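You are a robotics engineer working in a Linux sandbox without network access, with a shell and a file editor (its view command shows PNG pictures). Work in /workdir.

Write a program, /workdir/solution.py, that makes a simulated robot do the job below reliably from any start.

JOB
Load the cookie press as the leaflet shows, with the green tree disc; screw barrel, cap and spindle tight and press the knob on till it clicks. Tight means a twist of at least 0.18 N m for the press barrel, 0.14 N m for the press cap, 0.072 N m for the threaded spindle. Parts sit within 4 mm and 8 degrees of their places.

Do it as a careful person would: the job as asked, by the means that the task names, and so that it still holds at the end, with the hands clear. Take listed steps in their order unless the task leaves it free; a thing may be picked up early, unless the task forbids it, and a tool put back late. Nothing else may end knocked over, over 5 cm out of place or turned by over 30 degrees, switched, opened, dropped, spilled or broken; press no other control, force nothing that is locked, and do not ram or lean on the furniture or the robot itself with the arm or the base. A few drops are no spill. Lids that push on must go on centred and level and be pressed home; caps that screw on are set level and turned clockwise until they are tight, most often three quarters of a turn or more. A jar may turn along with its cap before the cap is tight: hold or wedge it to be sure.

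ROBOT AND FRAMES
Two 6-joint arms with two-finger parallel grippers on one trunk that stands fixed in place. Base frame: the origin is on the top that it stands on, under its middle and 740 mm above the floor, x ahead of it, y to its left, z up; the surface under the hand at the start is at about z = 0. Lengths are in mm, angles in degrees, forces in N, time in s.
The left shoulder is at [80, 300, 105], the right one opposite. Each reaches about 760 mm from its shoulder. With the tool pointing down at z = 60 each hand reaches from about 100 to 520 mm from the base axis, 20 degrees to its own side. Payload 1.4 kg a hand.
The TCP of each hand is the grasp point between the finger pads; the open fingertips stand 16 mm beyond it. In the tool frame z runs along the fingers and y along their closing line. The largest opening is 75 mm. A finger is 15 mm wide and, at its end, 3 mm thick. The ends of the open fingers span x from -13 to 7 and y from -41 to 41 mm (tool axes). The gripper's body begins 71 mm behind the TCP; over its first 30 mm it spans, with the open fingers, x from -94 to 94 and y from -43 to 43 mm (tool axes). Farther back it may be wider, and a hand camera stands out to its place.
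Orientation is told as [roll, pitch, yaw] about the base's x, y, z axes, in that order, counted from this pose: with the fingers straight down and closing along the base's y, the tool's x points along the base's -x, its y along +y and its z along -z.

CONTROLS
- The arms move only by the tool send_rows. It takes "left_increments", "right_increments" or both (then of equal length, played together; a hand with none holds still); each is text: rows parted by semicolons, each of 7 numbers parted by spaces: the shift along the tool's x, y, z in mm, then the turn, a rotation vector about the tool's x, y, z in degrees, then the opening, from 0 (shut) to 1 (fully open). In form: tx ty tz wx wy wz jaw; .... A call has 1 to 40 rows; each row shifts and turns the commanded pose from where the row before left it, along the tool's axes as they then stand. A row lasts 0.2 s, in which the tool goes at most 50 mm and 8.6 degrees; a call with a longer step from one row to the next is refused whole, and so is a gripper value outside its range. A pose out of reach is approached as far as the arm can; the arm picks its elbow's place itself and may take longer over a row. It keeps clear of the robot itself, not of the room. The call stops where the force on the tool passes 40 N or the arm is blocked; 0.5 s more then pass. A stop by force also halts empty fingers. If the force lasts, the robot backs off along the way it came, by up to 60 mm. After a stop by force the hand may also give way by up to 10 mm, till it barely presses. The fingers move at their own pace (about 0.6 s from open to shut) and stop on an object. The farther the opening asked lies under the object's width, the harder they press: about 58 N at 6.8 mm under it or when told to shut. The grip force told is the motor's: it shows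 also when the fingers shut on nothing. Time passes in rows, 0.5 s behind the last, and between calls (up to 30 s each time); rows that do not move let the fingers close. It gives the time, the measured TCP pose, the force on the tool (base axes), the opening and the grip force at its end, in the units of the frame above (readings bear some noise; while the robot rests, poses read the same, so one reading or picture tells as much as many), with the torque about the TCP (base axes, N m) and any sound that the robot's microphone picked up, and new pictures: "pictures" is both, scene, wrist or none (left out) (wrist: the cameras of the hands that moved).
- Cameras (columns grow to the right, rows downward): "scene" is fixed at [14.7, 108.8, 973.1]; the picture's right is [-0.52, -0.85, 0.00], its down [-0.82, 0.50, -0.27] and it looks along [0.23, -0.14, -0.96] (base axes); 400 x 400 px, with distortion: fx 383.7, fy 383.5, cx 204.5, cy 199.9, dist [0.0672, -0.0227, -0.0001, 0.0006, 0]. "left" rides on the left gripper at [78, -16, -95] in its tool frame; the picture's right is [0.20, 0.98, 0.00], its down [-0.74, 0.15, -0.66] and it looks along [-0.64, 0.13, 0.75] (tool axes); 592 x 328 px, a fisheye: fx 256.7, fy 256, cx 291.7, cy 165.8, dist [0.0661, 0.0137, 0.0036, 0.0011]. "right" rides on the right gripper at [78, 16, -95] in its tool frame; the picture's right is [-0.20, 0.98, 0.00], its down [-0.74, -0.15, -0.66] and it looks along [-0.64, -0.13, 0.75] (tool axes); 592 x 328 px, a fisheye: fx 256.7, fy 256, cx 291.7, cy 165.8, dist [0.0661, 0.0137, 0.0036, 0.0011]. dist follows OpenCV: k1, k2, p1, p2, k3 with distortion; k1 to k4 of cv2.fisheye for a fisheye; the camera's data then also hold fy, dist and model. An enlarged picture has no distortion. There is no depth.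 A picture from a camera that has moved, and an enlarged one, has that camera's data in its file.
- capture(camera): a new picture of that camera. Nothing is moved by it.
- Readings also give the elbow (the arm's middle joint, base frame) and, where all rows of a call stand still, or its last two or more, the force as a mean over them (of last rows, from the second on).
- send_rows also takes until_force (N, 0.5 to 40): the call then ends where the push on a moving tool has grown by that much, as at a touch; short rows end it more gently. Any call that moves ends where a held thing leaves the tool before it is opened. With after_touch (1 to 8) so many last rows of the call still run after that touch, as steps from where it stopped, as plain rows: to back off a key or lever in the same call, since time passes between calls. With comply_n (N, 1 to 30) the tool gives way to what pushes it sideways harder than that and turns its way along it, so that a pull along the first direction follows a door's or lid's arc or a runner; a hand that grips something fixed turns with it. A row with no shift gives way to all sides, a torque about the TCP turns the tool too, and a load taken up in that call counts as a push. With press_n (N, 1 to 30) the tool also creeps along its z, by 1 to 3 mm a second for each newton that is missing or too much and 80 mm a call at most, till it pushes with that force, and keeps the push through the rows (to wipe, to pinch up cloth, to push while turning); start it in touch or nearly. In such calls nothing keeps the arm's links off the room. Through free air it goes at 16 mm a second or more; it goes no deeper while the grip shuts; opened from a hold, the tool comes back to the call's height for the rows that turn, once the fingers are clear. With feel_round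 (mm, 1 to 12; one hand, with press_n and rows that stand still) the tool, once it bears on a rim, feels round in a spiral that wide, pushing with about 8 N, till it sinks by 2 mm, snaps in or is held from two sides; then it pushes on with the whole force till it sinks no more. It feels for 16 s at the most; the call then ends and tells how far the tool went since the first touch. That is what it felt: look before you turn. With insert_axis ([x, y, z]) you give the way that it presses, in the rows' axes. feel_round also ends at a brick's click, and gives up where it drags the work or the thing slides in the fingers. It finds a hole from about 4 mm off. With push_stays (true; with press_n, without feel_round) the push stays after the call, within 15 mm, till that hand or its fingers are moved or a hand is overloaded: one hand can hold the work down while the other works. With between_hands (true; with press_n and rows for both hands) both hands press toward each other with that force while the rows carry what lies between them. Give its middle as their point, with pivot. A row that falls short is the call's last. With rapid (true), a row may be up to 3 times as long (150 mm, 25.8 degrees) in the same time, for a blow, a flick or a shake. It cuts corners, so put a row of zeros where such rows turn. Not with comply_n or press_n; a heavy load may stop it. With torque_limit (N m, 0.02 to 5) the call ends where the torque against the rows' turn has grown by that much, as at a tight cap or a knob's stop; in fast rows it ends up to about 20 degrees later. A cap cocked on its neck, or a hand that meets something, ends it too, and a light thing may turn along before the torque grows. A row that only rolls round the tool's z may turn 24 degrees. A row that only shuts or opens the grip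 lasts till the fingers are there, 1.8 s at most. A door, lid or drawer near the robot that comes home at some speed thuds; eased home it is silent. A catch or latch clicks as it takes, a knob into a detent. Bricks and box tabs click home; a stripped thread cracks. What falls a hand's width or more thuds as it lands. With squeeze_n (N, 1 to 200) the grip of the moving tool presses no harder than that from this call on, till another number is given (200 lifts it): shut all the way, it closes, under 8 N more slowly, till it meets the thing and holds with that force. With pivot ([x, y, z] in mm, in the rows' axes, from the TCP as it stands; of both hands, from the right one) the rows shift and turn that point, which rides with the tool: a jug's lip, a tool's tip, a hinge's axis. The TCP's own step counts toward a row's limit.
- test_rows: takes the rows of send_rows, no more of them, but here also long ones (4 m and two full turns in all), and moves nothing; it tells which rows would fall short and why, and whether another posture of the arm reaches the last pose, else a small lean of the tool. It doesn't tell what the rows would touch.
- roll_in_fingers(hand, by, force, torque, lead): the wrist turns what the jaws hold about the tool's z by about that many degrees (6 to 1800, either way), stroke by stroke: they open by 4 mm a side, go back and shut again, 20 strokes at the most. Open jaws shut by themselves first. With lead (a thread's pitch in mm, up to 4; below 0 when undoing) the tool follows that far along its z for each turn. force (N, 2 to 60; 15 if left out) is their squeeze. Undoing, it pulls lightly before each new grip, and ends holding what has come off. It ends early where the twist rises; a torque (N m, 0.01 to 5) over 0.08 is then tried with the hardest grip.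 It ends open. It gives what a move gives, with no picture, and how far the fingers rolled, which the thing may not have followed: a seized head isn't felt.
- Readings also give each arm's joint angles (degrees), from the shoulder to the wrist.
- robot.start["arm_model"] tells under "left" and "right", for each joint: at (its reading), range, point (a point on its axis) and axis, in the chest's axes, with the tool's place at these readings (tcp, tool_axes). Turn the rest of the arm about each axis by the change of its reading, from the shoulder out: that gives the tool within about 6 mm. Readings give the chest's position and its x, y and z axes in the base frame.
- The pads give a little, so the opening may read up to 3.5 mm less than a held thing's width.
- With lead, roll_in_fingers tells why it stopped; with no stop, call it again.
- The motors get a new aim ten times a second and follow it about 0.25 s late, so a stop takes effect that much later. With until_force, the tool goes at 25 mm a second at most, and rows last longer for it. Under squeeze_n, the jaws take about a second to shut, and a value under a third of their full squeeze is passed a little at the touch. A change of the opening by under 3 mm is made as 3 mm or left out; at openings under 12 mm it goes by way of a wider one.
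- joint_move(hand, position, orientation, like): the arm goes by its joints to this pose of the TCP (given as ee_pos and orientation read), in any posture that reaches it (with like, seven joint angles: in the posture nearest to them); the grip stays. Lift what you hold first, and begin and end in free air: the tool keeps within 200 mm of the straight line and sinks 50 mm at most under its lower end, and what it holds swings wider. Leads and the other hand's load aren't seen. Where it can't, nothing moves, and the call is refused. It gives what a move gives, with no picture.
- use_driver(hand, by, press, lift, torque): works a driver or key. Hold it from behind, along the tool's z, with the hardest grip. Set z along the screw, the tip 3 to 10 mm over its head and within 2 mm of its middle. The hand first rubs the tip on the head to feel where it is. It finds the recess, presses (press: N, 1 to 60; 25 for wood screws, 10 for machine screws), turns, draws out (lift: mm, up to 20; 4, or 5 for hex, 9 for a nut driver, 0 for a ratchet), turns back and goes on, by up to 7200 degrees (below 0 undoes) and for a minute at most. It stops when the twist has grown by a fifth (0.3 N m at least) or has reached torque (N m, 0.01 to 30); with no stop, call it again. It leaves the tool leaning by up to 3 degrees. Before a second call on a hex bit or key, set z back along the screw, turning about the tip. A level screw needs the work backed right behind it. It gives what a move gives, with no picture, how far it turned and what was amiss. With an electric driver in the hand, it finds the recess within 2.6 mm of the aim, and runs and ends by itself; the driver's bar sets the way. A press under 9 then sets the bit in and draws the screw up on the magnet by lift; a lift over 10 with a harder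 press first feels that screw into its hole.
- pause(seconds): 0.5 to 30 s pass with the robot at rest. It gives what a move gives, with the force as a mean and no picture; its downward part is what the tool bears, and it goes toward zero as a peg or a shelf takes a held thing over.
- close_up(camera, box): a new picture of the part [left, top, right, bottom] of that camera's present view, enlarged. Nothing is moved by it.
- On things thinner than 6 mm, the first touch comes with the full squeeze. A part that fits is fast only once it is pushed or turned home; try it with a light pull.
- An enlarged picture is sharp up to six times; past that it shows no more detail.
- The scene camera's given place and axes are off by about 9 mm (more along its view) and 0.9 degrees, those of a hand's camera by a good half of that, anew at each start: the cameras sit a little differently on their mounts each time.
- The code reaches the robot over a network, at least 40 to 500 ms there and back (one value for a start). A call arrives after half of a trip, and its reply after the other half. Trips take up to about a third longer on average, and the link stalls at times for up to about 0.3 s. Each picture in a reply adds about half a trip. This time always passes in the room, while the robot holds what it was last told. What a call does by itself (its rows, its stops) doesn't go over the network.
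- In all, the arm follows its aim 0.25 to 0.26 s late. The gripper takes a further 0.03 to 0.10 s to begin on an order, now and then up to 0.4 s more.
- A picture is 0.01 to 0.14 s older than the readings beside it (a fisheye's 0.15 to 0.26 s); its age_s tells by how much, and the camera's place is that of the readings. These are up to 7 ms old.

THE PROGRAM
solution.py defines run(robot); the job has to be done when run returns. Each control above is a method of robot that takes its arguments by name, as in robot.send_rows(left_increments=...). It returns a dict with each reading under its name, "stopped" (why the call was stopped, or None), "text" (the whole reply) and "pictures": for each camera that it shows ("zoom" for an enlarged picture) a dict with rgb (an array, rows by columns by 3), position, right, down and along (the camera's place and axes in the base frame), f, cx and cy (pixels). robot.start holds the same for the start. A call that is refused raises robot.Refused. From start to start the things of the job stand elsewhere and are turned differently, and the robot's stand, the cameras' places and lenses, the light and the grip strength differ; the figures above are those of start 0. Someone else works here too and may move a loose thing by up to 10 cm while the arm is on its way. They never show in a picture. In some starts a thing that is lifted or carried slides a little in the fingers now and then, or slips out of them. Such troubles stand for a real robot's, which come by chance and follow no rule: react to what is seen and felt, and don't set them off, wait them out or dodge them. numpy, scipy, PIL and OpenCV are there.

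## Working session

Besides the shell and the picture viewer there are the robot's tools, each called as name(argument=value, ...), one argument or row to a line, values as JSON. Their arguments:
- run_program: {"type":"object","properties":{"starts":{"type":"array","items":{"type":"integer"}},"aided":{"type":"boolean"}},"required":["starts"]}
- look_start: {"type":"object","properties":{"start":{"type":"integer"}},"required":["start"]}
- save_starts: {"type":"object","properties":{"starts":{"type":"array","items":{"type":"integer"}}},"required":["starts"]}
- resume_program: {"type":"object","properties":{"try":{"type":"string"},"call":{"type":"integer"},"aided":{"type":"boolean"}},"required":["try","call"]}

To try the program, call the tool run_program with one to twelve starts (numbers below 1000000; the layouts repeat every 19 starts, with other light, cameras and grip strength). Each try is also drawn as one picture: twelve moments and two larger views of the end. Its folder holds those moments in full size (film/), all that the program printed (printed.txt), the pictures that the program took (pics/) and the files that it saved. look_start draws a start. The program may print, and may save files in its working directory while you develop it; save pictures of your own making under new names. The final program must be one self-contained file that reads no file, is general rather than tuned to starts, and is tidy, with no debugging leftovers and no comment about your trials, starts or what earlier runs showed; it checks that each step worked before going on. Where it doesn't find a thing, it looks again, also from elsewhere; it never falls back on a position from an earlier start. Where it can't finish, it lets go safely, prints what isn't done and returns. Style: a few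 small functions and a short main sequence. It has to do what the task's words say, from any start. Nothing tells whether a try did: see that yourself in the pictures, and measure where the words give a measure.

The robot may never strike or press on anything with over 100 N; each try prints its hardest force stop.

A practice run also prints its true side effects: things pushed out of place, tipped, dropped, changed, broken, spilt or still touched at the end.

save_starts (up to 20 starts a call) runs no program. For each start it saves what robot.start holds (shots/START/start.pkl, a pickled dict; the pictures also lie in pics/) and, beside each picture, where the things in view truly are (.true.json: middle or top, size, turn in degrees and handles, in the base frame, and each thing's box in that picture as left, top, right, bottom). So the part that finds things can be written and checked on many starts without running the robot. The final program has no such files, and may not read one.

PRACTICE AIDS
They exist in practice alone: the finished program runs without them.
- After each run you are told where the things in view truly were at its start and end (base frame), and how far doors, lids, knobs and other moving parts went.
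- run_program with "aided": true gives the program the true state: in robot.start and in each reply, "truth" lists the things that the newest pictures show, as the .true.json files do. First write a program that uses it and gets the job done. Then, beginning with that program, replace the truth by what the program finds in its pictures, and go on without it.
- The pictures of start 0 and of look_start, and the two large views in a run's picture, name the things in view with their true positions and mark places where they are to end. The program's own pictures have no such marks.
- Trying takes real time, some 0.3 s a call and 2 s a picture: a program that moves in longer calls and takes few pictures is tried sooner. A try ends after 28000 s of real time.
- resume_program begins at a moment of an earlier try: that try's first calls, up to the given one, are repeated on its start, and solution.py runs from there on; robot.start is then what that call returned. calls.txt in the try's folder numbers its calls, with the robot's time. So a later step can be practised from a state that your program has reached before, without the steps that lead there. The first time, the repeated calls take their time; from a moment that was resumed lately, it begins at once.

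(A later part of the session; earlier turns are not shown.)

```bash
cd /workdir; cat src/a_geom.py src/a_parts.py src/d_arm.py
```

```text
"""Loads a cookie press with two arms, as its leaflet shows.

The hand cameras first calibrate the arms and survey the table. Every part is round, so its
place is found by fitting its turned outline to the edges in a picture. Lengths are in mm,
angles in degrees, poses are 4 x 4 matrices in the base frame.
"""
import itertools
from collections import namedtuple
from functools import cached_property

import cv2
import numpy as np
from scipy import ndimage
from scipy.spatial.distance import cdist
from scipy.spatial.transform import Rotation

X, Y, UP = np.eye(3)
HANGING = np.diag([-1.0, 1.0, -1.0])    # the tool's axes with the fingers straight down
YAWS = np.arange(-180, 180, 6.0)


class Trouble(Exception):
    """A step did not work."""


class Missing(Trouble):
    """A thing is not where it was last seen."""

    def __init__(self, name):
        super().__init__(f"the {name} is not where it should be")
        self.name = name


# ---------------------------------------------------------------- geometry

def norm(v):
    return np.linalg.norm(v, axis=-1)


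def unit(v):
    return v / (norm(v)[..., None] + 1e-12)


def turn(vector):
    matrix = Rotation.from_rotvec(np.reshape(vector, (-1, 3)), degrees=True).as_matrix()
    return matrix.reshape(np.shape(vector) + (3,))


def turn_of(matrix):
    return Rotation.from_matrix(matrix.reshape(-1, 3, 3)).as_rotvec(degrees=True).reshape(matrix.shape[:-1])


def angle(a, b):
    return np.degrees(np.arctan2(norm(np.cross(a, b)), np.sum(a * b, -1)))


def pose(point=(0, 0, 0), axes=np.eye(3)):
    point = np.asarray(point, float)
    out = np.zeros(np.broadcast_shapes(point.shape[:-1], axes.shape[:-2]) + (4, 4))
    out[..., :3, :3], out[..., :3, 3], out[..., 3, 3] = axes, point, 1
    return out


def carry(frame, points):
    """Points given in a frame, told in the frame that it stands in."""
    return points @ np.swapaxes(frame[..., :3, :3], -1, -2) + (
        frame[:3, 3] if frame.ndim == 2 else frame[..., None, :3, 3])


def swing(point, vector):
    """The motion that turns by a rotation vector about a point."""
    axes = turn(vector)
    return pose(point - axes @ point, axes)


def lifted(frame, by):
    return pose(np.multiply.outer(by, UP)) @ frame


def backed(tool, by):
    return tool @ pose(-by * UP)


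def spun(frame, yaws):
    return frame @ pose(axes=turn(np.multiply.outer(yaws, UP)))


def across(axis):
    """Two directions square to an axis and to each other."""
    u = unit(np.cross(Y if abs(axis[1]) < 0.9 else UP, axis))
    return u, np.cross(axis, u)


def grid(*ranges):
    """All combinations of values, as one array for each range."""
    return np.reshape(np.meshgrid(*ranges), (len(ranges), -1))


def facing(yaw, pitch=0.0, lean=0.0):
    """Tool axes: the fingers point down, then out by pitch and aside by lean, toward yaw."""
    outer = np.multiply.outer
    return turn(outer(yaw, UP)) @ turn(outer(lean, X)) @ turn(outer(pitch, -Y)) @ HANGING


class Linkage:
    """An arm's kinematics, for many postures at once."""
    JOINTS = [0, 1, 3, 4, 5, 6]

    def __init__(self, model, chest):
        self.home, self.limits, points, axes = (
            np.array(model[key])[self.JOINTS] for key in ("at", "range", "point", "axis"))
        self.points, self.axes = points + chest, unit(axes)
        self.tool = pose(np.add(model["tcp"], chest), turn(turn_of(np.array(model["tool_axes"]).T)))

    def forward(self, q):
        """The tool's pose, and a point on each joint's axis with its direction."""
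        frame, points, axes = np.eye(4), [], []
        for j in range(6):
            frame = frame @ swing(self.points[j], (q[..., j, None] - self.home[j]) * self.axes[j])
            axes.append(frame[..., :3, :3] @ self.axes[j])
            points.append(frame[..., :3, :3] @ self.points[j] + frame[..., :3, 3])
        return frame @ self.tool, np.stack(points, -2), np.stack(axes, -2)

    def inverse(self, goal):
        """Joint angles for tool poses, and how many degrees they keep from the joints' ends."""
        q = np.zeros(goal.shape[:-2] + (6,)) + self.home
        wrist = goal[..., :3, :] @ np.linalg.solve(self.tool, np.append(self.points[5], 1))
        out = wrist - self.points[0]
        heading = np.degrees(np.arctan2(out[..., 1], out[..., 0]))
        q[..., 0] = heading * self.axes[0, 2]
        side = turn(heading[..., None] * UP) @ Y
        roll = np.arctan2(np.sum(goal[..., :3, 0] * side, -1), np.sum(goal[..., :3, 1] * side, -1))
        q[..., 5] = -np.degrees(roll) * self.axes[5, 2]
        for _ in range(25):
            tool, points, axes = self.forward(q)
            twist = turn_of(goal[..., :3, :3] @ np.swapaxes(tool[..., :3, :3], -1, -2))
            miss = np.concatenate([goal[..., :3, 3] - tool[..., :3, 3], 3 * twist], -1)
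            if norm(miss).max() < 0.01:
                break
            lever = np.radians(np.cross(axes, tool[..., None, :3, 3] - points))
            slope = np.concatenate([lever, 3 * axes], -1)
            step = np.linalg.solve(slope @ np.swapaxes(slope, -1, -2) + 0.02 * np.eye(6),
                                   slope @ miss[..., None])[..., 0]
            q = q + step * 20 / np.maximum(20, norm(step))[..., None]
        room = np.minimum(q - self.limits[:, 0], self.limits[:, 1] - q).min(-1)
        return q, np.where(norm(miss) < 0.5, room, -90.0)


# ---------------------------------------------------------------- parts

# Half sections as (radius, height) corners, counterclockwise.
SECTIONS = {
    "ring": [(20.4, 0), (27.6, 0), (27.6, 22), (25.3, 22), (24, 20.8), (24, 10), (18.7, 10)],
    "disc": [(0, 0), (23.4, 0), (23.4, 2.4), (0, 2.4)],
    "barrel": [(21, 0), (22.6, 0), (23.4, 1.5), (22.6, 9), (22.6, 96), (23.4, 103.5), (22.6, 105), (21.8, 105),
               (21, 104.2)],
    "dough": [(0, 0), (17.3, 0), (19.3, 2), (19.3, 77), (17.3, 79), (0, 79)],
    "piston": [(0, 0), (18.9, 0), (20.35, 1.5), (20.35, 13), (9.5, 13), (9.5, 23), (6.7, 23), (5.7, 22),
               (5.7, 8), (0, 8)],
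    "cap": [(24, 0), (27.7, 0), (27.7, 14), (25.6, 16), (11, 17), (11, 26), (6.6, 26), (5.4, 24.9),
            (5.4, 12), (24, 12)],
    "spindle": [(0, 0), (4.7, 0), (4.7, 82), (10.9, 82), (10.9, 96), (4, 96), (4, 107), (2.8, 108), (0, 108)],
    "knob": [(0, 0), (19, 0), (22, 3), (22, 15), (16, 21), (0, 21)],
}


# The heights of each part's foot in the finished press and where it rests when it is put in, the
# height of the rim that it has to pass, the gap over that rim at which it is lined up, how far aside
# and above it may seem to be once it is past the rim, and how far off the vertical it is best seen.
Place = namedtuple("Place", "seat rest rim hover aside above slant")
PLACES = {
    "disc": Place(10, 10, 22, 6, 4, 3, 20),
    "barrel": Place(12.4, 17.4, 22, 5, 2.2, 0.8, 50),
    "dough": Place(12.4, 12.4, 117, 6, 8, 7, 20),
    "piston": Place(91.4, 91.4, 117, 7, 6, 6, 25),
    "cap": Place(106, 110.5, 117, 12, 3, 3, 50),
    "spindle": Place(112, 128, 132, 4, 2, 2.2, 55),
    "knob": Place(207.5, 209.5, 220, 6, 2.5, 4, 55),
}
INNER = ("disc", "dough", "piston")


class Part:
    """A turned body. Its frame stands at the middle of its foot, with z along its axis."""
    GRAIN, BORDER = 0.25, 4

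    def __init__(self, name, section=None, frame=None):
        self.name, self.frame = name, frame
        self.level = 0.0            # the height of its foot in the press
        self.confirmed = False      # whether it was missed, and then surveyed in the same place
        self.twists = []            # what the wrist has read while screwing it
        self.turned = 0.0           # how far it has been screwed
        self.dent = np.zeros(3)     # along which of its directions a grip squashes it, and by what share
        self.section = np.array(SECTIONS[name.split()[-1]] if section is None else section, float)
        self.radius, self.height = self.section.max(0)
        self.limit = np.array([self.radius, self.height + self.BORDER]) + self.BORDER
        solid = np.zeros((self.limit / self.GRAIN).astype(int)[::-1] + 2, np.uint8)
        cv2.fillPoly(solid, [np.rint((self.section + [0, self.BORDER]) / self.GRAIN).astype(np.int32)], 1)
        self.field = (ndimage.distance_transform_edt(1 - solid) - ndimage.distance_transform_edt(solid)) * self.GRAIN

    @property
    def axis(self):
        return self.frame[:3, 2]

    def at(self, height):
        return self.frame[:3, 3] + height * self.axis

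    @property
    def middle(self):
        return self.at(self.height / 2)

    @property
    def centre(self):
        return self.frame @ pose(self.height / 2 * UP)

    @property
    def end_for_end(self):
        return pose(self.height * UP, turn(180 * X))

    def reverse(self):
        self.frame = self.frame @ self.end_for_end

    def circle(self, radius, height):
        """Points round the axis, for one radius or many."""
        return carry(self.frame, np.multiply.outer(radius, turn(YAWS[:, None] * UP) @ X) + height * UP)

    def gap(self, points):
        """How far points lie outside of the body."""
        offset = points - self.frame[:3, 3]
        height = offset @ self.axis
        radius = np.sqrt(np.abs(np.einsum("...i,...i", offset, offset) - height ** 2))
        r, h = np.minimum(radius, self.limit[0]), np.clip(height + self.BORDER, 0, self.limit[1])
        near = self.field[(h / self.GRAIN + 0.5).astype(int), (r / self.GRAIN + 0.5).astype(int)]
        return near + np.hypot(radius - r, height + self.BORDER - h)

    def edges(self, eye, spacing):
        """Points on the creases and on the outline as seen from the eye, with the edges' directions."""
        eye = carry(np.linalg.inv(self.frame), eye)
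        points, directions = [], []
        for (r, h), (r2, h2) in zip(self.section, np.roll(self.section, -1, 0)):
            around = np.linspace(0, 2 * np.pi, int(2 * np.pi * r / spacing), endpoint=False)
            out = np.c_[np.cos(around), np.sin(around), 0 * around]
            points.append(r * out + h * UP)
            directions.append(np.cross(UP, out))
            if h == h2 or r + r2 == 0:
                continue
            grazing = (r + (eye[2] - h) * (r2 - r) / (h2 - h)) / norm(eye[:2])
            share = np.linspace(0, 1, int(abs(h2 - h) / spacing) + 2)[1:-1, None]
            for side in (-1, 1) if abs(grazing) < 1 else ():
                around = np.arctan2(eye[1], eye[0]) + side * np.arccos(grazing)
                out = np.array([np.cos(around), np.sin(around), 0])
                along = (r2 - r) * out + (h2 - h) * UP
                points.append(r * out + h * UP + share * along)
                directions.append(unit(along) + 0 * share)
        return carry(self.frame, np.concatenate(points)), np.concatenate(directions) @ self.frame[:3, :3].T

    def hides(self, points, eye):
        """Which points the body hides from the eye."""
        toward, walked = unit(eye - points), np.full(len(points), 0.5)
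        hidden = np.zeros(len(points), bool)
        for _ in range(40):
            gap = self.gap(points + walked[:, None] * toward)
            hidden |= gap < -0.4
            walked = np.minimum(walked + np.maximum(0.6 * gap, 0.2 + 0.15 * walked.clip(0, 8)), norm(eye - points))
        return hidden


def standing(point, axis=UP):
    """A frame at a point, with z along an axis."""
    return pose(point, np.column_stack([*across(axis), axis]))


def outline(parts):
    return np.concatenate([part.edges(part.middle + [300, 200, 100], 6)[0] for part in parts])


# ---------------------------------------------------------------- the hand

# A finger's cuts: the tool's z, from x, to x, and the thickness.
FINGER = np.array([(15.5, 0, 7, 3), (0, -13, 7, 6), (-25, -33, 7, 13), (-45, -56, 6, 21), (-59, -84, 5, 26),
                   (-71, -86, 4, 26)])


def finger_corners(width):
    """The corners of both fingers' cuts at an opening, in the tool's frame."""
    return np.array([[[(x, side * (width / 2 + y), z) for x in (back, front) for y in (0, thick)]
                      for z, back, front, thick in FINGER] for side in (-1, 1)])


def hand_balls(width, side):
    """Balls that cover the hand, as x, y, z and radius in the tool's frame."""
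    balls = []
    for z in (14, 9, 3, -4, -12, -22, -33, -45, -57, -66):
        back, front, thick = (np.interp(-z, -FINGER[:, 0], FINGER[:, k]) for k in (1, 2, 3))
        radius = thick / 2
        for x in np.linspace(back + radius, front - radius, int((front - back) / (thick + 4)) + 2):
            balls += [(x, sign * (width / 2 + radius), z, radius) for sign in (-1, 1)]
    balls += [(x, y, -87, 17) for x in (-79, -55, -31, -7) for y in (-36, -12, 12, 36)]
    balls += [(-44, 0, z, 36) for z in (-115, -145)]
    return np.array(balls + [(22, -5 * side, -122, 14), (54, -10 * side, -115, 14), (86, -16 * side, -106, 20)])


# ---------------------------------------------------------------- the table

BOARD, POST, TALLEST = 8, 22, 120       # the heights of the boards, the discs' posts and the loose parts
BOARD_SPAN = 205                        # how far a board may reach from a stand on it


def pillar(name, foot, radius, height):
    return Part(name, [(0, 0), (radius, 0), (radius, height), (0, height)], pose(foot))


class Table:
    """What stands where."""

    def __init__(self):
        self.parts, self.press, self.leaflet = {}, [], None      # press: the parts put together so far
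        self.floor = TALLEST        # what the hands stay above
        self.top = 0.0              # the table's height under the press, as surveyed
        self.failures = 0           # how often the present step has gone wrong
        self.stands = [pillar("post", -999 * UP, 12, POST), pillar("holder", -999 * UP, 14, 36)]
        self.fixtures = [pillar("pole", (0, 0, 0), 25, 500), pillar("pole's foot", (0, 0, 0), 55, 25),
                         pillar("left base", (65, 300, 0), 55, 150), pillar("right base", (65, -300, 0), 55, 150)]

    def seat(self, height):
        return pose(self.press[0].at(0) + np.multiply.outer(height, UP))

    def stack(self, point, height):
        """Stands the press upright, with this height of its axis at a point."""
        for part in self.press:
            part.frame = pose(point + (part.level - height) * UP)

    def shell(self, but):
        """The parts of the press that show from outside, without one."""
        return [part for part in self.press if part.name not in INNER and part is not but]

    def add(self, part, level):
        part.level, part.frame = level, self.seat(level)
        self.press.append(part)

    def around(self, part):
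        return [thing for thing in self.things([part]) if norm(thing.middle - part.middle) < 150]

    def things(self, but=()):
        return [thing for thing in (*self.parts.values(), *self.stands, *self.fixtures) if thing not in but]

    def gap(self, points, but=()):
        """How far points keep from the things on the table."""
        gap = np.full(points.shape[:-1], 70.0)
        if self.leaflet is not None:
            frame, half = self.leaflet
            beyond = np.abs((points - frame[:3, 3]) @ frame[:3, :3]) - half
            gap = np.minimum(gap, norm(np.maximum(beyond, 0)) + np.minimum(beyond.max(-1), 0))
        for thing in self.things(but):
            near = norm(points - thing.middle) < np.hypot(thing.radius, thing.height / 2) + 70
            gap[near] = np.minimum(gap[near], thing.gap(points[near]))
        return gap


# ---------------------------------------------------------------- arms

STIFFNESS = np.array([350, 350, 350, 10, 10, 10])           # of the joints, N m a radian
FRICTION = np.array([0.07, 0.23, 0.19, 0.4, 0.48, 0.52])    # how far a moving joint trails its motor
WOBBLE = np.outer(np.repeat([*np.geomspace(2, 0.5, 12) * (-1) ** np.arange(12), 0], 2), FRICTION)
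OPEN, LIMB = 75, 45         # the widest opening, and the radius of an arm


class Arm:
    """One arm. Its poses are true ones: the joint offsets are taken off on the way to the motors."""

    def __init__(self, robot, name, table):
        self.robot, self.name, self.table, self.side = robot, name, table, 1 if name == "left" else -1
        self.links = Linkage(robot.start["arm_model"][name], np.array(robot.start["chest position"]))
        self.offsets, self.lead = np.zeros((2, 6))
        self.opening, self.parked, self.clicked = OPEN, False, False
        self.load = self.hold = None        # the held part and its frame in the tool's
        self.grasp = self.source = None     # the grip's width on it, and its frame where it was taken
        self.other = self.shun = None       # the other arm, and balls round where it is or will be
        self.read(robot.start)
        self.order, self.goal, self.lens = self.reading, self.q, robot.start["pictures"][name]
        self.mount = self.told_mount = np.linalg.inv(self.reading) @ camera_pose(self.lens)

    def read(self, reply):
        def value(key):
            return np.array(reply[f"{self.name}_{key}"])
        axes = Rotation.from_euler("xyz", value("orientation"), degrees=True).as_matrix() @ HANGING
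        self.reply, self.width, self.moment = reply, float(value("grip_width")), value("moment")
        self.force = value("mean force" if f"{self.name}_mean force" in reply else "force")
        self.note(pose(value("ee_pos"), axes))

    def note(self, reading):
        self.reading, self.q = reading, self.links.inverse(reading)[0]
        self.tool = self.links.forward(self.q + self.offsets)[0]
        if self.load:
            self.load.frame = self.tool @ self.hold

    @property
    def aim(self):
        """Where the tool is meant to be."""
        return self.links.forward(self.goal + self.offsets)[0]

    @property
    def span(self):
        """The opening that the fingers need room for."""
        return max(self.width, self.opening)

    def joints(self, goals):
        """The motor angles for true poses, and their room to the joints' ends."""
        q, room = self.links.inverse(goals)
        q = q - self.offsets
        ends = np.minimum(q - self.links.limits[:, 0], self.links.limits[:, 1] - q).min(-1)
        return q, np.where(room > -90, ends, room)

    def rows(self, postures):
        """The rows that lead through motor angles, each with the pose that it orders."""
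        for order in self.links.forward(np.clip(postures, *(self.links.limits + [1, -1]).T))[0]:
            pieces = 2
            while pieces > 1:
                step = np.linalg.inv(self.order) @ order
                shift, twist = step[:3, 3], turn_of(step[:3, :3])
                pieces = int(max(norm(shift) / 45, norm(twist) / 8)) + 1
                self.order = self.order @ pose(shift / pieces, turn(twist / pieces))
                values = (*shift / pieces, *twist / pieces, self.opening / OPEN)
                yield " ".join(f"{value:.3f}" for value in values), self.order

    def send(self, postures, **options):
        """Sends motor angles as rows, and sees to it that the arm got there with its load."""
        rows, orders = zip(*self.rows(postures))
        for first in range(0, len(rows), 40):
            self.read(self.robot.send_rows(**{f"{self.name}_increments": ";".join(rows[first:first + 40])}, **options))
            self.clicked |= "snap" in self.reply["text"] or "click" in self.reply["text"]
            short = np.linalg.inv(self.reading) @ orders[first:first + 40][-1]
            far = norm(short[:3, 3]) > 30 or norm(turn_of(short[:3, :3])) > 15
            fault = self.reply["stopped"] or (far and "out of reach" in self.reply["text"] and "out of reach")
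            if fault:
                self.order, self.goal, self.lead = self.reading, self.q, np.zeros(6)
            if self.load and self.width < self.grasp - 8:
                lost, self.load = self.load, None
                raise Missing(lost.name)
            if fault:
                raise Trouble(f"the {self.name} arm was stopped ({fault})")

    def move(self, postures=(), rest=0, push=0.0, **options):
        """Follows postures, leading each joint by what friction and a downward push take from it."""
        postures = list(postures) or [self.goal]
        postures = np.array(postures + postures[-1:] * rest)
        tool, points, axes = self.links.forward(postures + self.offsets)
        torques = np.cross(axes, tool[:, None, :3, 3] - points) @ -UP * np.reshape(push, (-1, 1)) / 1000
        orders = postures + np.degrees(torques / STIFFNESS)
        for order, posture in zip(orders, postures):
            self.lead = np.where(np.abs(posture - self.goal) > 0.03, FRICTION * np.sign(posture - self.goal), self.lead)
            order += self.lead
            self.goal = posture
        self.send(orders, **options)

    def settle(self, tolerance, tries=2):
        """Closes in on the goal. A dying wobble leaves each joint in the middle of its friction's play."""
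        for _ in range(tries):
            miss = self.goal - self.q
            if norm(self.aim[:3, 3] - self.tool[:3, 3]) < tolerance and np.abs(miss).max() < 0.6 * tolerance:
                return
            sag = miss - np.clip(miss, -np.abs(self.lead), np.abs(self.lead))
            self.order = self.links.forward(self.links.inverse(self.order)[0] - 0.7 * sag)[0]
            self.lead = np.zeros(6)
            self.send(self.goal + WOBBLE)

    def paced(self, path, pace):
        """Postures along path(0..1), no farther apart than pace mm and 6 degrees."""
        tools = self.links.forward(path(np.linspace(0, 1, 13)[:, None]))[0]
        steps = np.linalg.inv(tools[:-1]) @ tools[1:]
        rows = 12 * max(norm(steps[:, :3, 3]).max() / pace, norm(turn_of(steps[:, :3, :3])).max() / 6)
        return path(np.linspace(0, 1, int(rows) + 2)[1:, None])

    def line(self, goal, pace):
        """Postures to a pose, straight in space."""
        start = self.aim
        shift, twist = goal[:3, 3] - start[:3, 3], turn_of(goal[:3, :3] @ start[:3, :3].T)
        return self.paced(
            lambda t: self.joints(pose(start[:3, 3] + t * shift, turn(t * twist) @ start[:3, :3]))[0], pace)

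    def gap(self, points, but=()):
        """How far points keep from the things on the table and from the other arm."""
        gap, middles = self.table.gap(points, [self.load, *but]), self.shun[:, :3]
        near = np.all((points > middles.min(0) - 130) & (points < middles.max(0) + 130), -1)
        gap[near] = np.minimum(gap[near], (cdist(points[near], middles) - self.shun[:, 3]).min(-1))
        return gap

    def limbs(self, q, first=2):
        """The joints from the elbow or another one on, and points between them."""
        joints = self.links.forward(q + self.offsets)[1][..., first:, :]
        inner, outer = joints[..., :-1, :], joints[..., 1:, :]
        return np.concatenate([joints, (2 * inner + outer) / 3, (inner + 2 * outer) / 3], -2)

    def outreach(self, q):
        """How far the wrist keeps ahead of the shoulder's upright axis, over which the arm would flip."""
        _, joints, axes = self.links.forward(q)
        return np.sum((joints[..., 5, :] - joints[..., 0, :]) * np.cross(axes[..., 1, :], UP), -1) - 55

    def bulk(self, q, sink=0):
        """Balls round the arm in a posture, but for its fingers' ends, with room for it to sink."""
        balls, tool = hand_balls(self.span, self.side), self.links.forward(q + self.offsets)[0]
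        balls = np.r_[np.c_[carry(tool, balls[:, :3]), balls[:, 3]][balls[:, 3] > 9],
                      np.pad(self.limbs(q, 1), ((0, 0), (0, 1)), constant_values=LIMB)]
        return np.concatenate([balls + [0, 0, -down, 14] for down in np.linspace(0, sink, int(sink / 30 + 1.9))])

    def clearance(self, q, width, but=(), ground=None):
        """How far the hand, its load and the forearm keep from everything.

        With a ground under them, the fingers' ends and the load count as needing less room.
        """
        balls = hand_balls(width, self.side)
        if self.load:
            along = np.linspace(0, self.load.height, 6)[:, None, None] * UP
            rim = turn(np.arange(0, 360, 45)[:, None] * UP) @ X * self.load.radius
            balls = np.r_[balls, np.pad(carry(self.hold, (along + rim).reshape(-1, 3)), ((0, 0), (0, 1)))]
        middles = carry(self.links.forward(q + self.offsets)[0], balls[:, :3])
        ends = (balls[:, 2] > -30) & (ground is not None)
        floor = np.where(ends, (ground or 0) - 4, self.table.floor)
        gaps = np.minimum(self.gap(middles, but), middles[..., 2] - floor) - balls[:, 3]
        return np.min([np.where(ends, 2 * gaps + 3, gaps).min(-1), self.gap(self.limbs(q)).min(-1) - LIMB,
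                       self.outreach(q)], 0)

    def ease(self, tools, width, but=(), ground=None):
        """How well the arm can stand at each pose: the least of its room in the joints and to things."""
        q, room = self.joints(tools)
        return np.minimum(room, self.clearance(q, width, but, ground)) + 0.03 * np.minimum(room, 60)

    def route(self, goal):
        """Postures that lead to a pose round everything on the table."""
        end, room = self.joints(goal)
        if room < -2:
            raise Trouble(f"the {self.name} arm can't reach there")
        ends = np.array([self.goal, end])
        share = np.linspace(0, 1, 14)[:, None]
        at_ends = self.clearance(ends, self.span)[:, None] - 2
        spread = np.linspace(0, 1, 1500)[:, None] * [25, 25, 25, 30, 25, 25]
        vias = ends.mean(0) + spread * np.random.default_rng(0).normal(size=spread.shape)
        vias = vias[np.all((vias > self.links.limits[:, 0] + 3) & (vias < self.links.limits[:, 1] - 3), -1)]
        for margin, batch in itertools.product((18, 8), np.array_split(vias, [1, *range(10, len(vias), 40)])):
            legs = ends[:, None] + share * (batch[:, None, None] - ends[:, None])
            need = np.minimum(margin, at_ends + (2 * margin - 6) * share.T)
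            free = np.all(self.clearance(legs, self.span) > need, axis=(1, 2))
            if free.any():
                stops = [ends[0], batch[free.argmax()], ends[1]]
                return np.concatenate([self.paced(lambda t: a + t * (b - a), 30) for a, b in zip(stops, stops[1:])])
        raise Trouble(f"the {self.name} arm finds no free way")

    def travel(self, goal):
        self.parked = False
        self.move(self.route(goal), rest=2)
        self.settle(3)

    def glide(self, goal, pace=8):
        self.move(self.line(goal, pace), rest=2)

    def retreat(self):
        """Backs out along the fingers till they have room to open."""
        ways = np.arange(30, 90, 10)
        tools = pose(-np.outer(ways, self.aim[:3, 2])) @ self.aim
        self.glide(tools[np.argmax(np.minimum(self.ease(tools, OPEN), 16) - ways / 20)])
        self.opening = OPEN

    def jaws(self, opening, rest=2, **options):
        self.opening = min(opening, OPEN)
        self.move(rest=rest, **options)

    def view(self, picture):
        self.note(camera_pose(picture) @ np.linalg.inv(self.told_mount))
        return View(self, picture)

    def zoom(self, points, margin=12):
        """An enlarged picture of the part of the view that holds these points."""
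        pixels = View(self, self.lens).project(points)
        middle, half = (pixels.max(0) + pixels.min(0)) / 2, np.ptp(pixels, axis=0).max() / 2 + margin
        size = np.array(self.lens["rgb"].shape[1::-1])
        half = min(max(half, 45), size.min() / 2)
        middle = np.clip(middle, half, size - half)
        box = [int(v) for v in (*(middle - half), *(middle + half))]
        return self.view(self.robot.close_up(camera=self.name, box=box)["pictures"]["zoom"])
```

```bash
cd /workdir; cat src/p_hands.py src/q_screw.py src/z_main.py
```

```text
# ---------------------------------------------------------------- taking

# The height on the part that meets this spot of the tool, the tool's pitches against the part's
# axis (the best first), and the squeeze in N.
Grip = namedtuple("Grip", "height spot pitches squeeze")
GRIPS = {
    "disc": Grip(1.2, (2, 0, 12), (12, 20, 4, 28, -8), 25),
    "barrel": Grip(72, (-2, 0, 2), (55, 63, 45, -55, -65, -45, 70), 200),
    "dough": Grip(70, (0, 0, 8), (20, 28, 12, 36, 45, 55, 65, -55, 75, -65), 4),
    "piston": Grip(19.5, (2, 0, 12.5), (12, 20, 28, 4, -8, -20), 200),
    "cap": Grip(8, (1, 0, 10), (12, 20, 28, 4, -8, -20), 200),
    "spindle": Grip(89, (-1, 0, 4), (30, 25, 36, 45, 55, 65, -55, -65), 200),
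    "knob": Grip(9, (1, 0, 10), (28, 22, 35, -28, -36, -45), 200),
}
CROSSWISE = (80, -80, 65, -65, 95, -95, 55, -55, 110, -110)       # pitches for a part that is only laid aside
LONG, EITHER_WAY_UP = ("barrel", "dough", "spindle"), ("disc", "dough")
STANDOFF = 48       # how far behind a grip the hand stops to look

Stance = namedtuple("Stance", "score arm tool")     # the tool's pose in the part's frame


def holding(grip, pitch):
    """The frame of a part in that of the tool which grips it."""
    return pose(grip.spot) @ np.linalg.inv(pose(grip.height * UP, facing(0, pitch)))


def girth(part, height):
    radii = np.arange(0, 40, 0.25)
    return 2 * radii[part.gap(carry(part.frame, np.outer(radii, X) + height * UP)) <= 0].max()


def ground(part):
    return min(outline([part])[:, 2].min(), BOARD + 5)


def lowest(part):
    """How low in the press the hand takes a part's foot, roughly."""
    return max(PLACES[part.name].rest, PLACES[part.name].rim + 12 - GRIPS[part.name].height)


def room_at_press(arm, part, hold, width):
    """For each yaw, how well the arm can stand over the press and put a part in."""
    table = arm.table
    low, high = (arm.ease(spun(table.seat(level), YAWS) @ np.linalg.inv(hold), width, [part, *table.press], 0)
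                 for level in (lowest(part), PLACES[part.name].rim + 20))
    return np.minimum(low, high + 2)


def stance(arms, part, aside):
    """The best arm and grip to take a part with and, unless it is only laid aside, to put it in."""
    grip, turns = GRIPS[part.name], spun(np.eye(4), YAWS)
    best = Stance(-min(arms[0].table.failures, 6), None, None)
    width = girth(part, grip.height) + 9
    if part.name in EITHER_WAY_UP or (aside and part.name == "barrel"):
        turns = np.r_[turns, turns @ part.end_for_end]
    near_first = sorted(arms, key=lambda arm: -arm.side * part.middle[1])
    for (rank, pitch), arm in itertools.product(enumerate(CROSSWISE if aside else grip.pitches), near_first):
        hold = holding(grip, pitch)
        tools = part.frame @ turns @ np.linalg.inv(hold)
        tools = tools[tools[:, 2, 2] < -0.3]
        if len(tools) and best.score < 15 - 0.5 * rank:
            score = np.minimum(arm.ease(tools, width, [part], ground(part)),
                               arm.ease(backed(tools, STANDOFF), OPEN, [], ground(part)) + 3)
            worth = min(score.max(), 16) - 0.5 * rank
            if worth > best.score and not aside:
                worth = min(worth, room_at_press(arm, part, hold, width).max() - 0.5 * rank)
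            if worth > best.score:
                tool = tools[np.argmax(score - effort(arm, tools))]
                best = Stance(worth, arm, np.linalg.inv(part.frame) @ tool)
    return best


def approach(arms, part, aside):
    """Brings a hand right behind its grip on a part, and finds the part exactly from there."""
    for _ in range(3):
        _, arm, tool = stance(arms, part, aside)
        if arm is None:
            raise Trouble(f"there is no room to grip the {part.name} as it lies")
        foot, axis = part.at(0), part.axis
        go(arm, backed(part.frame @ tool, STANDOFF))
        find_exactly(arm, part)
        if norm(part.at(0) - foot) < 9 and angle(part.axis, axis) < 6:
            break
    return arm, part.frame @ tool


def measure_load(arm, views):
    """Finds how the load sits in the fingers, between which it may have slid or swung."""
    part, start, pivot = arm.load, arm.load.frame, arm.tool @ pose(GRIPS[arm.load.name].spot)
    for swung in (0, 20, -20, 40, -40):
        part.frame = swing(pivot[:3, 3], swung * pivot[:3, 1]) @ start
        if sight([part], views, (2, 0.5, 2), (0.7, 3, 0.7), pivot, arm.table.around(part)):
            arm.hold = np.linalg.inv(arm.tool) @ part.frame
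            return True
    part.frame = start
    return False


def take(arms, part, aside=False):
    """Grips a part and lifts it. Tells which arm has it."""
    grip = GRIPS[part.name]
    width = girth(part, grip.height)
    arm, tool = approach(arms, part, aside)
    rooms = [arm.ease(tool, width + spare, [part], ground(part)) for spare in (9, 16)]
    arm.opening = width + (16 if rooms[1] > min(rooms[0], 10) - 1 else 9)
    tips = carry(tool, finger_corners(arm.opening)[:, 0].reshape(-1, 3))[:, 2].min()
    tool = lifted(tool, max(ground(part) + min(grip.height - 2.7, 2) - tips, 0))
    arm.glide(backed(tool, 28), 10)
    arm.settle(1.2)
    arm.glide(tool, 7)
    if tips > ground(part):
        arm.settle(1.2)
    arm.jaws(0, 6, squeeze_n=grip.squeeze)
    if not 0.7 * width < arm.width < width + 4:
        raise Missing(part.name)
    if part.name in EITHER_WAY_UP and part.axis @ tool[:3, 2] > 0:
        part.reverse()
    part.dent = max(1 - arm.width / width, 0) * arm.tool[:3, 1] @ part.frame[:3, :3] * (part.name == "dough")
    arm.load, arm.hold = part, np.linalg.inv(arm.tool) @ part.frame
    arm.grasp, arm.source = arm.width, part.frame
    arm.glide(lifted(arm.aim, 50))
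    measure_load(arm, [arm.zoom(outline([part]), 20)])
    return arm


def let_go(arm, opening):
    if arm.load:
        arm.load.dent, arm.load = np.zeros(3), None
    arm.jaws(opening, 3)
    arm.retreat()


def set_down(arm, tool):
    """Lowers the load at a pose of the tool till it bears on the table, and lets go."""
    arm.travel(lifted(tool, 45))
    arm.glide(lifted(tool, 12))
    arm.settle(1.5)
    for height in range(9, -13, -3):
        arm.glide(lifted(tool, height))
        if arm.tool[2, 3] > arm.aim[2, 3] + 2.5:
            break
    let_go(arm, arm.width + 12)


def lay_aside(arm):
    """Lays a long part on the bare table and square to the arm, where it can be gripped from either end."""
    part, table, pitches = arm.load, arm.table, np.arange(-70, 71)
    pitch = pitches[np.abs((facing(0, pitches) @ arm.hold[:3, 2])[:, 2]).argmin()]
    bearing, reach, side = grid(np.arange(-70, 71, 5), (260, 300, 340, 380), (-90, 90))
    spots = arm.links.points[0] * [1, 1, 0] + reach[:, None] * (turn(bearing[:, None] * UP) @ X)
    tools = pose(spots + part.radius * UP, facing(bearing + side, pitch)) @ pose(-carry(arm.hold, part.height / 2 * UP))
    off_boards = norm(spots[:, None] - [stand.at(0) for stand in table.stands]).min(-1) - BOARD_SPAN
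    score = np.minimum(arm.ease(tools, OPEN, [], 0), 13) + np.minimum(table.gap(spots, [part]), 70) / 5
    set_down(arm, tools[np.argmax(score + np.minimum(off_boards, 0) / 5 - norm(spots - table.press[0].middle) / 100)])


def fetch(arms, table, part):
    """Takes a part such that it can go in foot first. One that lies badly for that is first laid aside."""
    if part.name == "barrel" and not at_press(table, part):
        tell_ends(arms, part)
    if part.name in LONG and part.axis[2] < 0.7 and stance(arms, part, False).score < 6:
        lay_aside(take(arms, part, aside=True))
    return take(arms, part)


# ---------------------------------------------------------------- putting in

def longest_run(free):
    """The highest yaw and the span of the longest run of free yaws."""
    labels = ndimage.label(np.tile(free, 2))[0]
    run = np.flatnonzero(labels == np.bincount(labels, labels > 0).argmax()) if free.any() else np.zeros(1)
    span = min(6 * np.ptp(run), 150)
    return YAWS[0] + 6 * run.mean() + span / 2, span


def over(arm, height, yaw):
    """The tool's pose that holds its load on the press's axis."""
    return spun(arm.table.seat(height), yaw) @ np.linalg.inv(arm.hold)


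class Watcher:
    """The free hand, while its camera looks at the press from the side of the hand that loads it."""

    def __init__(self, holder):
        self.holder, self.arm, self.table, self.part = holder, holder.other, holder.table, holder.load
        self.rim = PLACES[self.part.name].rim
        self.drift = np.eye(4)      # how the two arms disagree
        self.steady = False         # whether the last look showed the press

    def __enter__(self):
        self.arm.shun = self.holder.bulk(self.holder.q, astray(self.table, self.part, lowest(self.part))[1])
        options = vantages([self.arm], [self.part, *self.table.press], self.scene(), UP, 60)
        best = max(options[:150], key=self.worth)
        if self.worth(best) > -15:
            self.arm.travel(best.tool)
        return self

    def __exit__(self, *_):
        park([self.arm])

    def worth(self, vantage):
        """A vantage should be free to get to, and look past the holder, best along its fingers' closing line."""
        arm, holder, share = self.arm, self.holder, np.linspace(0.1, 1, 10)[:, None]
        way = arm.clearance(arm.goal + share * (arm.joints(vantage.tool)[0] - arm.goal), arm.span).min()
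        spot = self.table.press[0].at(self.rim)
        line = (vantage.tool @ arm.mount)[:3, 3] - spot
        balls = np.array([ball for ball in hand_balls(holder.width, holder.side) if ball[3] > 13])
        free = (cdist(spot + share * line, carry(holder.tool, balls[:, :3])) - balls[:, 3]).min()
        sideways = abs(unit(line[:2]) @ unit(holder.tool[:2, 1]))
        return vantage.score + 3 * min(way - 10, 0) + min(free - 30, 0) / 2 + 12 * (sideways - 1)

    def scene(self):
        points = outline([self.part, *self.table.press])
        return points[np.abs(points[:, 2] - self.rim + 30) < 100]

    def register(self, view, parts, point, shift, tilt):
        """Places the watcher's picture such that it shows parts where the holder has them."""
        start, pivot = [part.frame for part in parts], standing(point, unit(view.eye - point))
        seen = sight(parts, [view], shift, tilt, pivot, [self.part, *self.table.press])
        self.drift = start[0] @ np.linalg.inv(parts[0].frame) @ self.drift
        for part, frame in zip(parts, start):
            part.frame = frame
        view.place(self.drift)
        return seen

    def look(self):
        """Finds the load in the fingers and the press as it stands to the load. Tells whether each shows."""
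        table, part, ring = self.table, self.part, self.table.press[0]
        views = [self.holder.zoom(np.r_[outline([part]), ring.circle(32, self.rim)])]
        if not self.steady:
            find_press(table, views, self.rim, part)
        if not self.arm.parked:
            side = self.arm.zoom(carry(np.linalg.inv(self.drift), self.scene()), 20)
            side.other = self.holder
            side.place(self.drift)
            if self.register(side, table.shell(part), ring.at(self.rim), 3, 0.5):
                views.append(side)
        held = measure_load(self.holder, views)
        if held and views[1:]:
            self.register(views[1], [part], part.at(0), 1.5, 0.2)
        self.steady = find_press(table, views, self.rim, part)
        return held, self.steady


def deepest(arm, yaw, opening):
    """How low the load can be held before it rests or the fingers near the press."""
    place = PLACES[arm.load.name]
    levels = np.arange(place.rim + 12, place.rest - 2.5, -0.5)
    balls = np.r_[hand_balls(arm.width, arm.side), hand_balls(opening, arm.side)]
    gaps = arm.table.gap(carry(over(arm, levels, yaw), balls[:, :3]), [arm.load]) - balls[:, 3]
    return levels[max(np.cumprod(gaps.min(-1) > 2.8).sum() - 1, 0)]


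def line_up(arm, watcher, yaw, level):
    """Brings the load's foot to a level on the press's axis."""
    for tolerance in (-1, 0.7, 0.7, 0.9, 1.1, 1.3, np.inf):
        held, steady = watcher.look()
        if not (held and steady):
            held, steady = watcher.look()
        if not steady:
            raise Missing("press")
        if not held:
            raise Trouble(f"the {arm.load.name} doesn't show in the fingers")
        aside, above, lean = astray(arm.table, arm.load, level)
        if lean > 10:
            raise Trouble(f"the {arm.load.name} has swung in the fingers")
        if max(aside, abs(above) / 3, lean / 2.5) < tolerance:
            return
        arm.glide(over(arm, level, yaw), 5)
        arm.settle(0)


def insert(arm, watcher, yaw, opening):
    """Lowers the load into the press as far as the fingers can go with it."""
    part, place = arm.load, PLACES[arm.load.name]
    for _ in range(4):
        line_up(arm, watcher, yaw, max(place.rim + place.hover, deepest(arm, yaw, opening)))
        depth, above_rim, start = deepest(arm, yaw, opening), arm.aim, astray(arm.table, part, 0)[1]
        if depth > place.rim:
            return
        for level in sorted({max(depth, place.rim - 12), depth}, reverse=True):
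            arm.glide(lifted(above_rim, level - start), 2 if level > place.rim - 20 else 8)
            watcher.look()
            aside, above, lean = astray(arm.table, part, max(level, place.rest))
            if aside > place.aside or above > place.above or lean > 10:
                break
        else:
            return
        arm.glide(above_rim, 4)
        if all(watcher.look()) and astray(arm.table, part, place.rim)[1] < -1:      # a thread has caught after all
            arm.glide(lifted(above_rim, depth - start), 2)
            return
    raise Trouble(f"the {part.name} doesn't go in")


def press_home(arm):
    """Pushes the load down ever harder till it has clicked."""
    for push in range(8, 34, 4):
        arm.move(rest=2, push=push)
        if arm.clicked:
            break
    arm.move(rest=3, push=np.linspace(push, 0, 5)[1:])
    if not arm.clicked:
        raise Trouble(f"the {arm.load.name} doesn't click")


def put_in(arm):
    part, place = arm.load, PLACES[arm.load.name]
    opening = girth(part, GRIPS[part.name].height) + (4 if part.name == "piston" else 12)
    room = room_at_press(arm, part, arm.hold, opening)
    yaw, span = longest_run(room > min(8, room.max() - 3)) if part.name == "spindle" else (YAWS[room.argmax()], 0)
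    go(arm, over(arm, place.rim + 22, yaw))
    arm.clicked = False
    with Watcher(arm) as watcher:
        insert(arm, watcher, yaw, opening)
    if part.name == "knob":
        press_home(arm)
    arm.load, part.dent, part.turned = None, np.zeros(3), 0.0
    arm.table.add(part, place.rest)
    if part.name == "spindle":      # it stands by itself only once its thread has caught
        stroke(arm, part, arm.hold, yaw, span, 6)
    let_go(arm, opening)


# ---------------------------------------------------------------- screwing

# How a threaded part is gripped, its thread's lead, the twist that is tight in N m, and the push in N
# by which the table's friction holds the press against that twist.
Thread = namedtuple("Thread", "grip lead tight push")
THREADS = {
    "barrel": Thread(Grip(95, (0, 0, 4), (12, 20, 4, 28), 200), 3, 0.18, 30),
    "cap": Thread(GRIPS["cap"]._replace(pitches=(12, 20, 28, 4)), 3, 0.14, 26),
    "spindle": Thread(GRIPS["spindle"]._replace(pitches=(25, 30, 20, 36, 45)), 4, 0.072, 22),
}


def free_turn(arm, part, hold):
    """The first yaw and the span of the longest free stroke round a part's axis."""
    tools = spun(part.frame, YAWS) @ np.linalg.inv(hold)
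    rooms = [arm.ease(backed(tools, by), OPEN, arm.table.press, 0) for by in (0, 35)]
    return longest_run((rooms[0] > 9) & (rooms[1] > 3))


def best_turner(arms, part, grip):
    """The arm and the hold that give the longest strokes."""
    def worth(option):
        arm, pitch = option
        return free_turn(arm, part, holding(grip, pitch))[1] * (1 - abs(pitch - 12) / 60) * (1 - 0.15 * arm.parked)
    arm, pitch = max(itertools.product(arms, grip.pitches), key=worth)
    return arm, holding(grip, pitch)


def is_tight(part):
    """Whether the last two twists pass the wrist's own friction, which the first ones show, by the tight one."""
    friction = min(np.median(part.twists[:15]), 0.13)
    return min(part.twists[-2:]) - friction > THREADS[part.name].tight + 0.02


def stroke(arm, part, hold, start, span, force):
    """Turns the gripped part clockwise under a downward force, noting the twists. Tells the yaw that it got to."""
    pieces, lead, sink = int(span / 26 + 1), THREADS[part.name].lead, 0

    def postures(angles, sink):
        frames = spun(lifted(part.frame, -lead * angles / 360 - sink), start - angles)
        return arm.joints(frames @ np.linalg.inv(hold))[0]
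    arm.move(rest=3, push=np.linspace(0, force, 4))
    for piece, angles in enumerate(np.split(np.linspace(0, span, 4 * pieces + 1)[1:], pieces)):
        sink = np.clip(sink + 0.3 * (force - arm.force[2]), -3, 8)
        arm.move(postures(angles, sink), push=force)
        part.twists.append(arm.moment[2])
        if piece and is_tight(part):
            break
    arm.move(postures(angles[-1:], 0), rest=3, push=np.linspace(force, 0, 5)[1:])
    part.turned += angles[-1]
    return start - angles[-1]


def follow(arm, part):
    """Finds the press, and how high the part that is being screwed in stands in it."""
    table, rim = arm.table, PLACES[part.name].rim
    view = arm.zoom(np.r_[outline([part]), table.press[0].circle(32, rim)])
    if not sight([part], [view], (2, 2, 1.2), (0.3, 0.3, 0), part.centre, table.press):
        raise Trouble(f"the {part.name} doesn't show on the press")
    foot = part.middle - part.height / 2 * UP
    table.stack(np.append(foot[:2], table.press[0].at(0)[2]), 0)
    find_press(table, [view], rim, part)
    part.level = foot[2] - table.press[0].at(0)[2]
    table.stack(foot, part.level)


def screw(arms, table, part):
    thread, place = THREADS[part.name], PLACES[part.name]
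    arm, hold = best_turner(arms, part, thread.grip)
    opening = girth(part, thread.grip.height) + 16

    def gripping(yaw):
        return spun(part.frame, yaw) @ np.linalg.inv(hold)
    start, span = free_turn(arm, part, hold)
    go(arm, backed(gripping(start), 35))
    arm.opening = opening
    follow(arm, part)
    full = (place.rest - place.seat) / thread.lead * 360
    limit = max(full, part.turned) + 360
    while part.turned < limit and span > 20:
        arm.glide(gripping(start), 7)
        arm.settle(1.5)
        arm.jaws(0, squeeze_n=200)
        yaw = stroke(arm, part, hold, start, span, thread.push)
        part.level = max(part.level - thread.lead * (start - yaw) / 360, place.seat)
        table.stack(np.append(carry(arm.tool @ hold, thread.grip.height * UP)[:2], table.press[0].at(0)[2]), 0)
        arm.jaws(opening)
        if not is_tight(part):
            start, span = free_turn(arm, part, hold)
            start = yaw + (start - yaw + 90) % 360 - 90
        arm.move(arm.joints(gripping(np.linspace(yaw, start, int(abs(start - yaw) / 6) + 2)))[0], rest=2)
        follow(arm, part)
        if is_tight(part) and (part.level < place.seat + 1.5 or part.turned > 0.8 * full):
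            arm.retreat()
            part.level = place.seat
            return
    raise Trouble(f"the {part.name} doesn't get tight")


# ---------------------------------------------------------------- the job

def withdraw(arm):
    """Gets a hand clear after a step went wrong. It keeps what it holds."""
    if arm.parked:
        return
    try:
        arm.move(rest=5)
        if arm.load:
            arm.glide(lifted(arm.aim, np.clip(PLACES[arm.load.name].rim + 20 - arm.load.at(0)[2], 0, 70)))
        elif arm.opening < OPEN or arm.clearance(arm.q, OPEN) < 10:
            let_go(arm, arm.width + 12)
    except Trouble as trouble:
        print(f"while withdrawing: {trouble}")


def give_up(arm):
    """Puts back what the hand holds, and gets it clear."""
    try:
        if arm.load:
            set_down(arm, arm.source @ np.linalg.inv(arm.hold))
        park([arm])
    except Trouble as trouble:
        print(f"while clearing the {arm.name} hand: {trouble}")


def assemble(arms, table, part):
    """Puts a part in its place in the press, and tries again where that goes wrong."""
    missing, doubts = None, 0
    for table.failures in range(12):
        try:
            if missing:
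                search(arms, table, missing)
            if part not in table.press:
                put_in(next((arm for arm in arms if arm.load), None) or fetch(arms, table, part))
            inspect(arms, table, part)
            if part.name in THREADS:
                screw(arms, table, part)
            return
        except Trouble as trouble:
            print(f"{part.name}: {trouble}")
            missing = getattr(trouble, "name", None)
            if missing == part.name and at_press(table, part) and doubts < 2:       # it may be in all the same
                missing, doubts = None, doubts + 1
                table.add(part, PLACES[part.name].rest)
            for arm in arms:
                withdraw(arm)
    raise Trouble(f"gave up on the {part.name}")


def run(robot):
    table, steps = Table(), list(PLACES)
    arms = [Arm(robot, name, table) for name in ("left", "right")]
    try:
        first_survey(arms, table)
        while steps:
            assemble(arms, table, table.parts[steps[0]])
            steps.pop(0)
        print("The press is loaded, tight and has its knob on.")
    except (Trouble, robot.Refused) as trouble:
        print(f"Stopped: {trouble}. Not done: {', '.join(steps)}.")
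    for arm in arms:
        give_up(arm)
```

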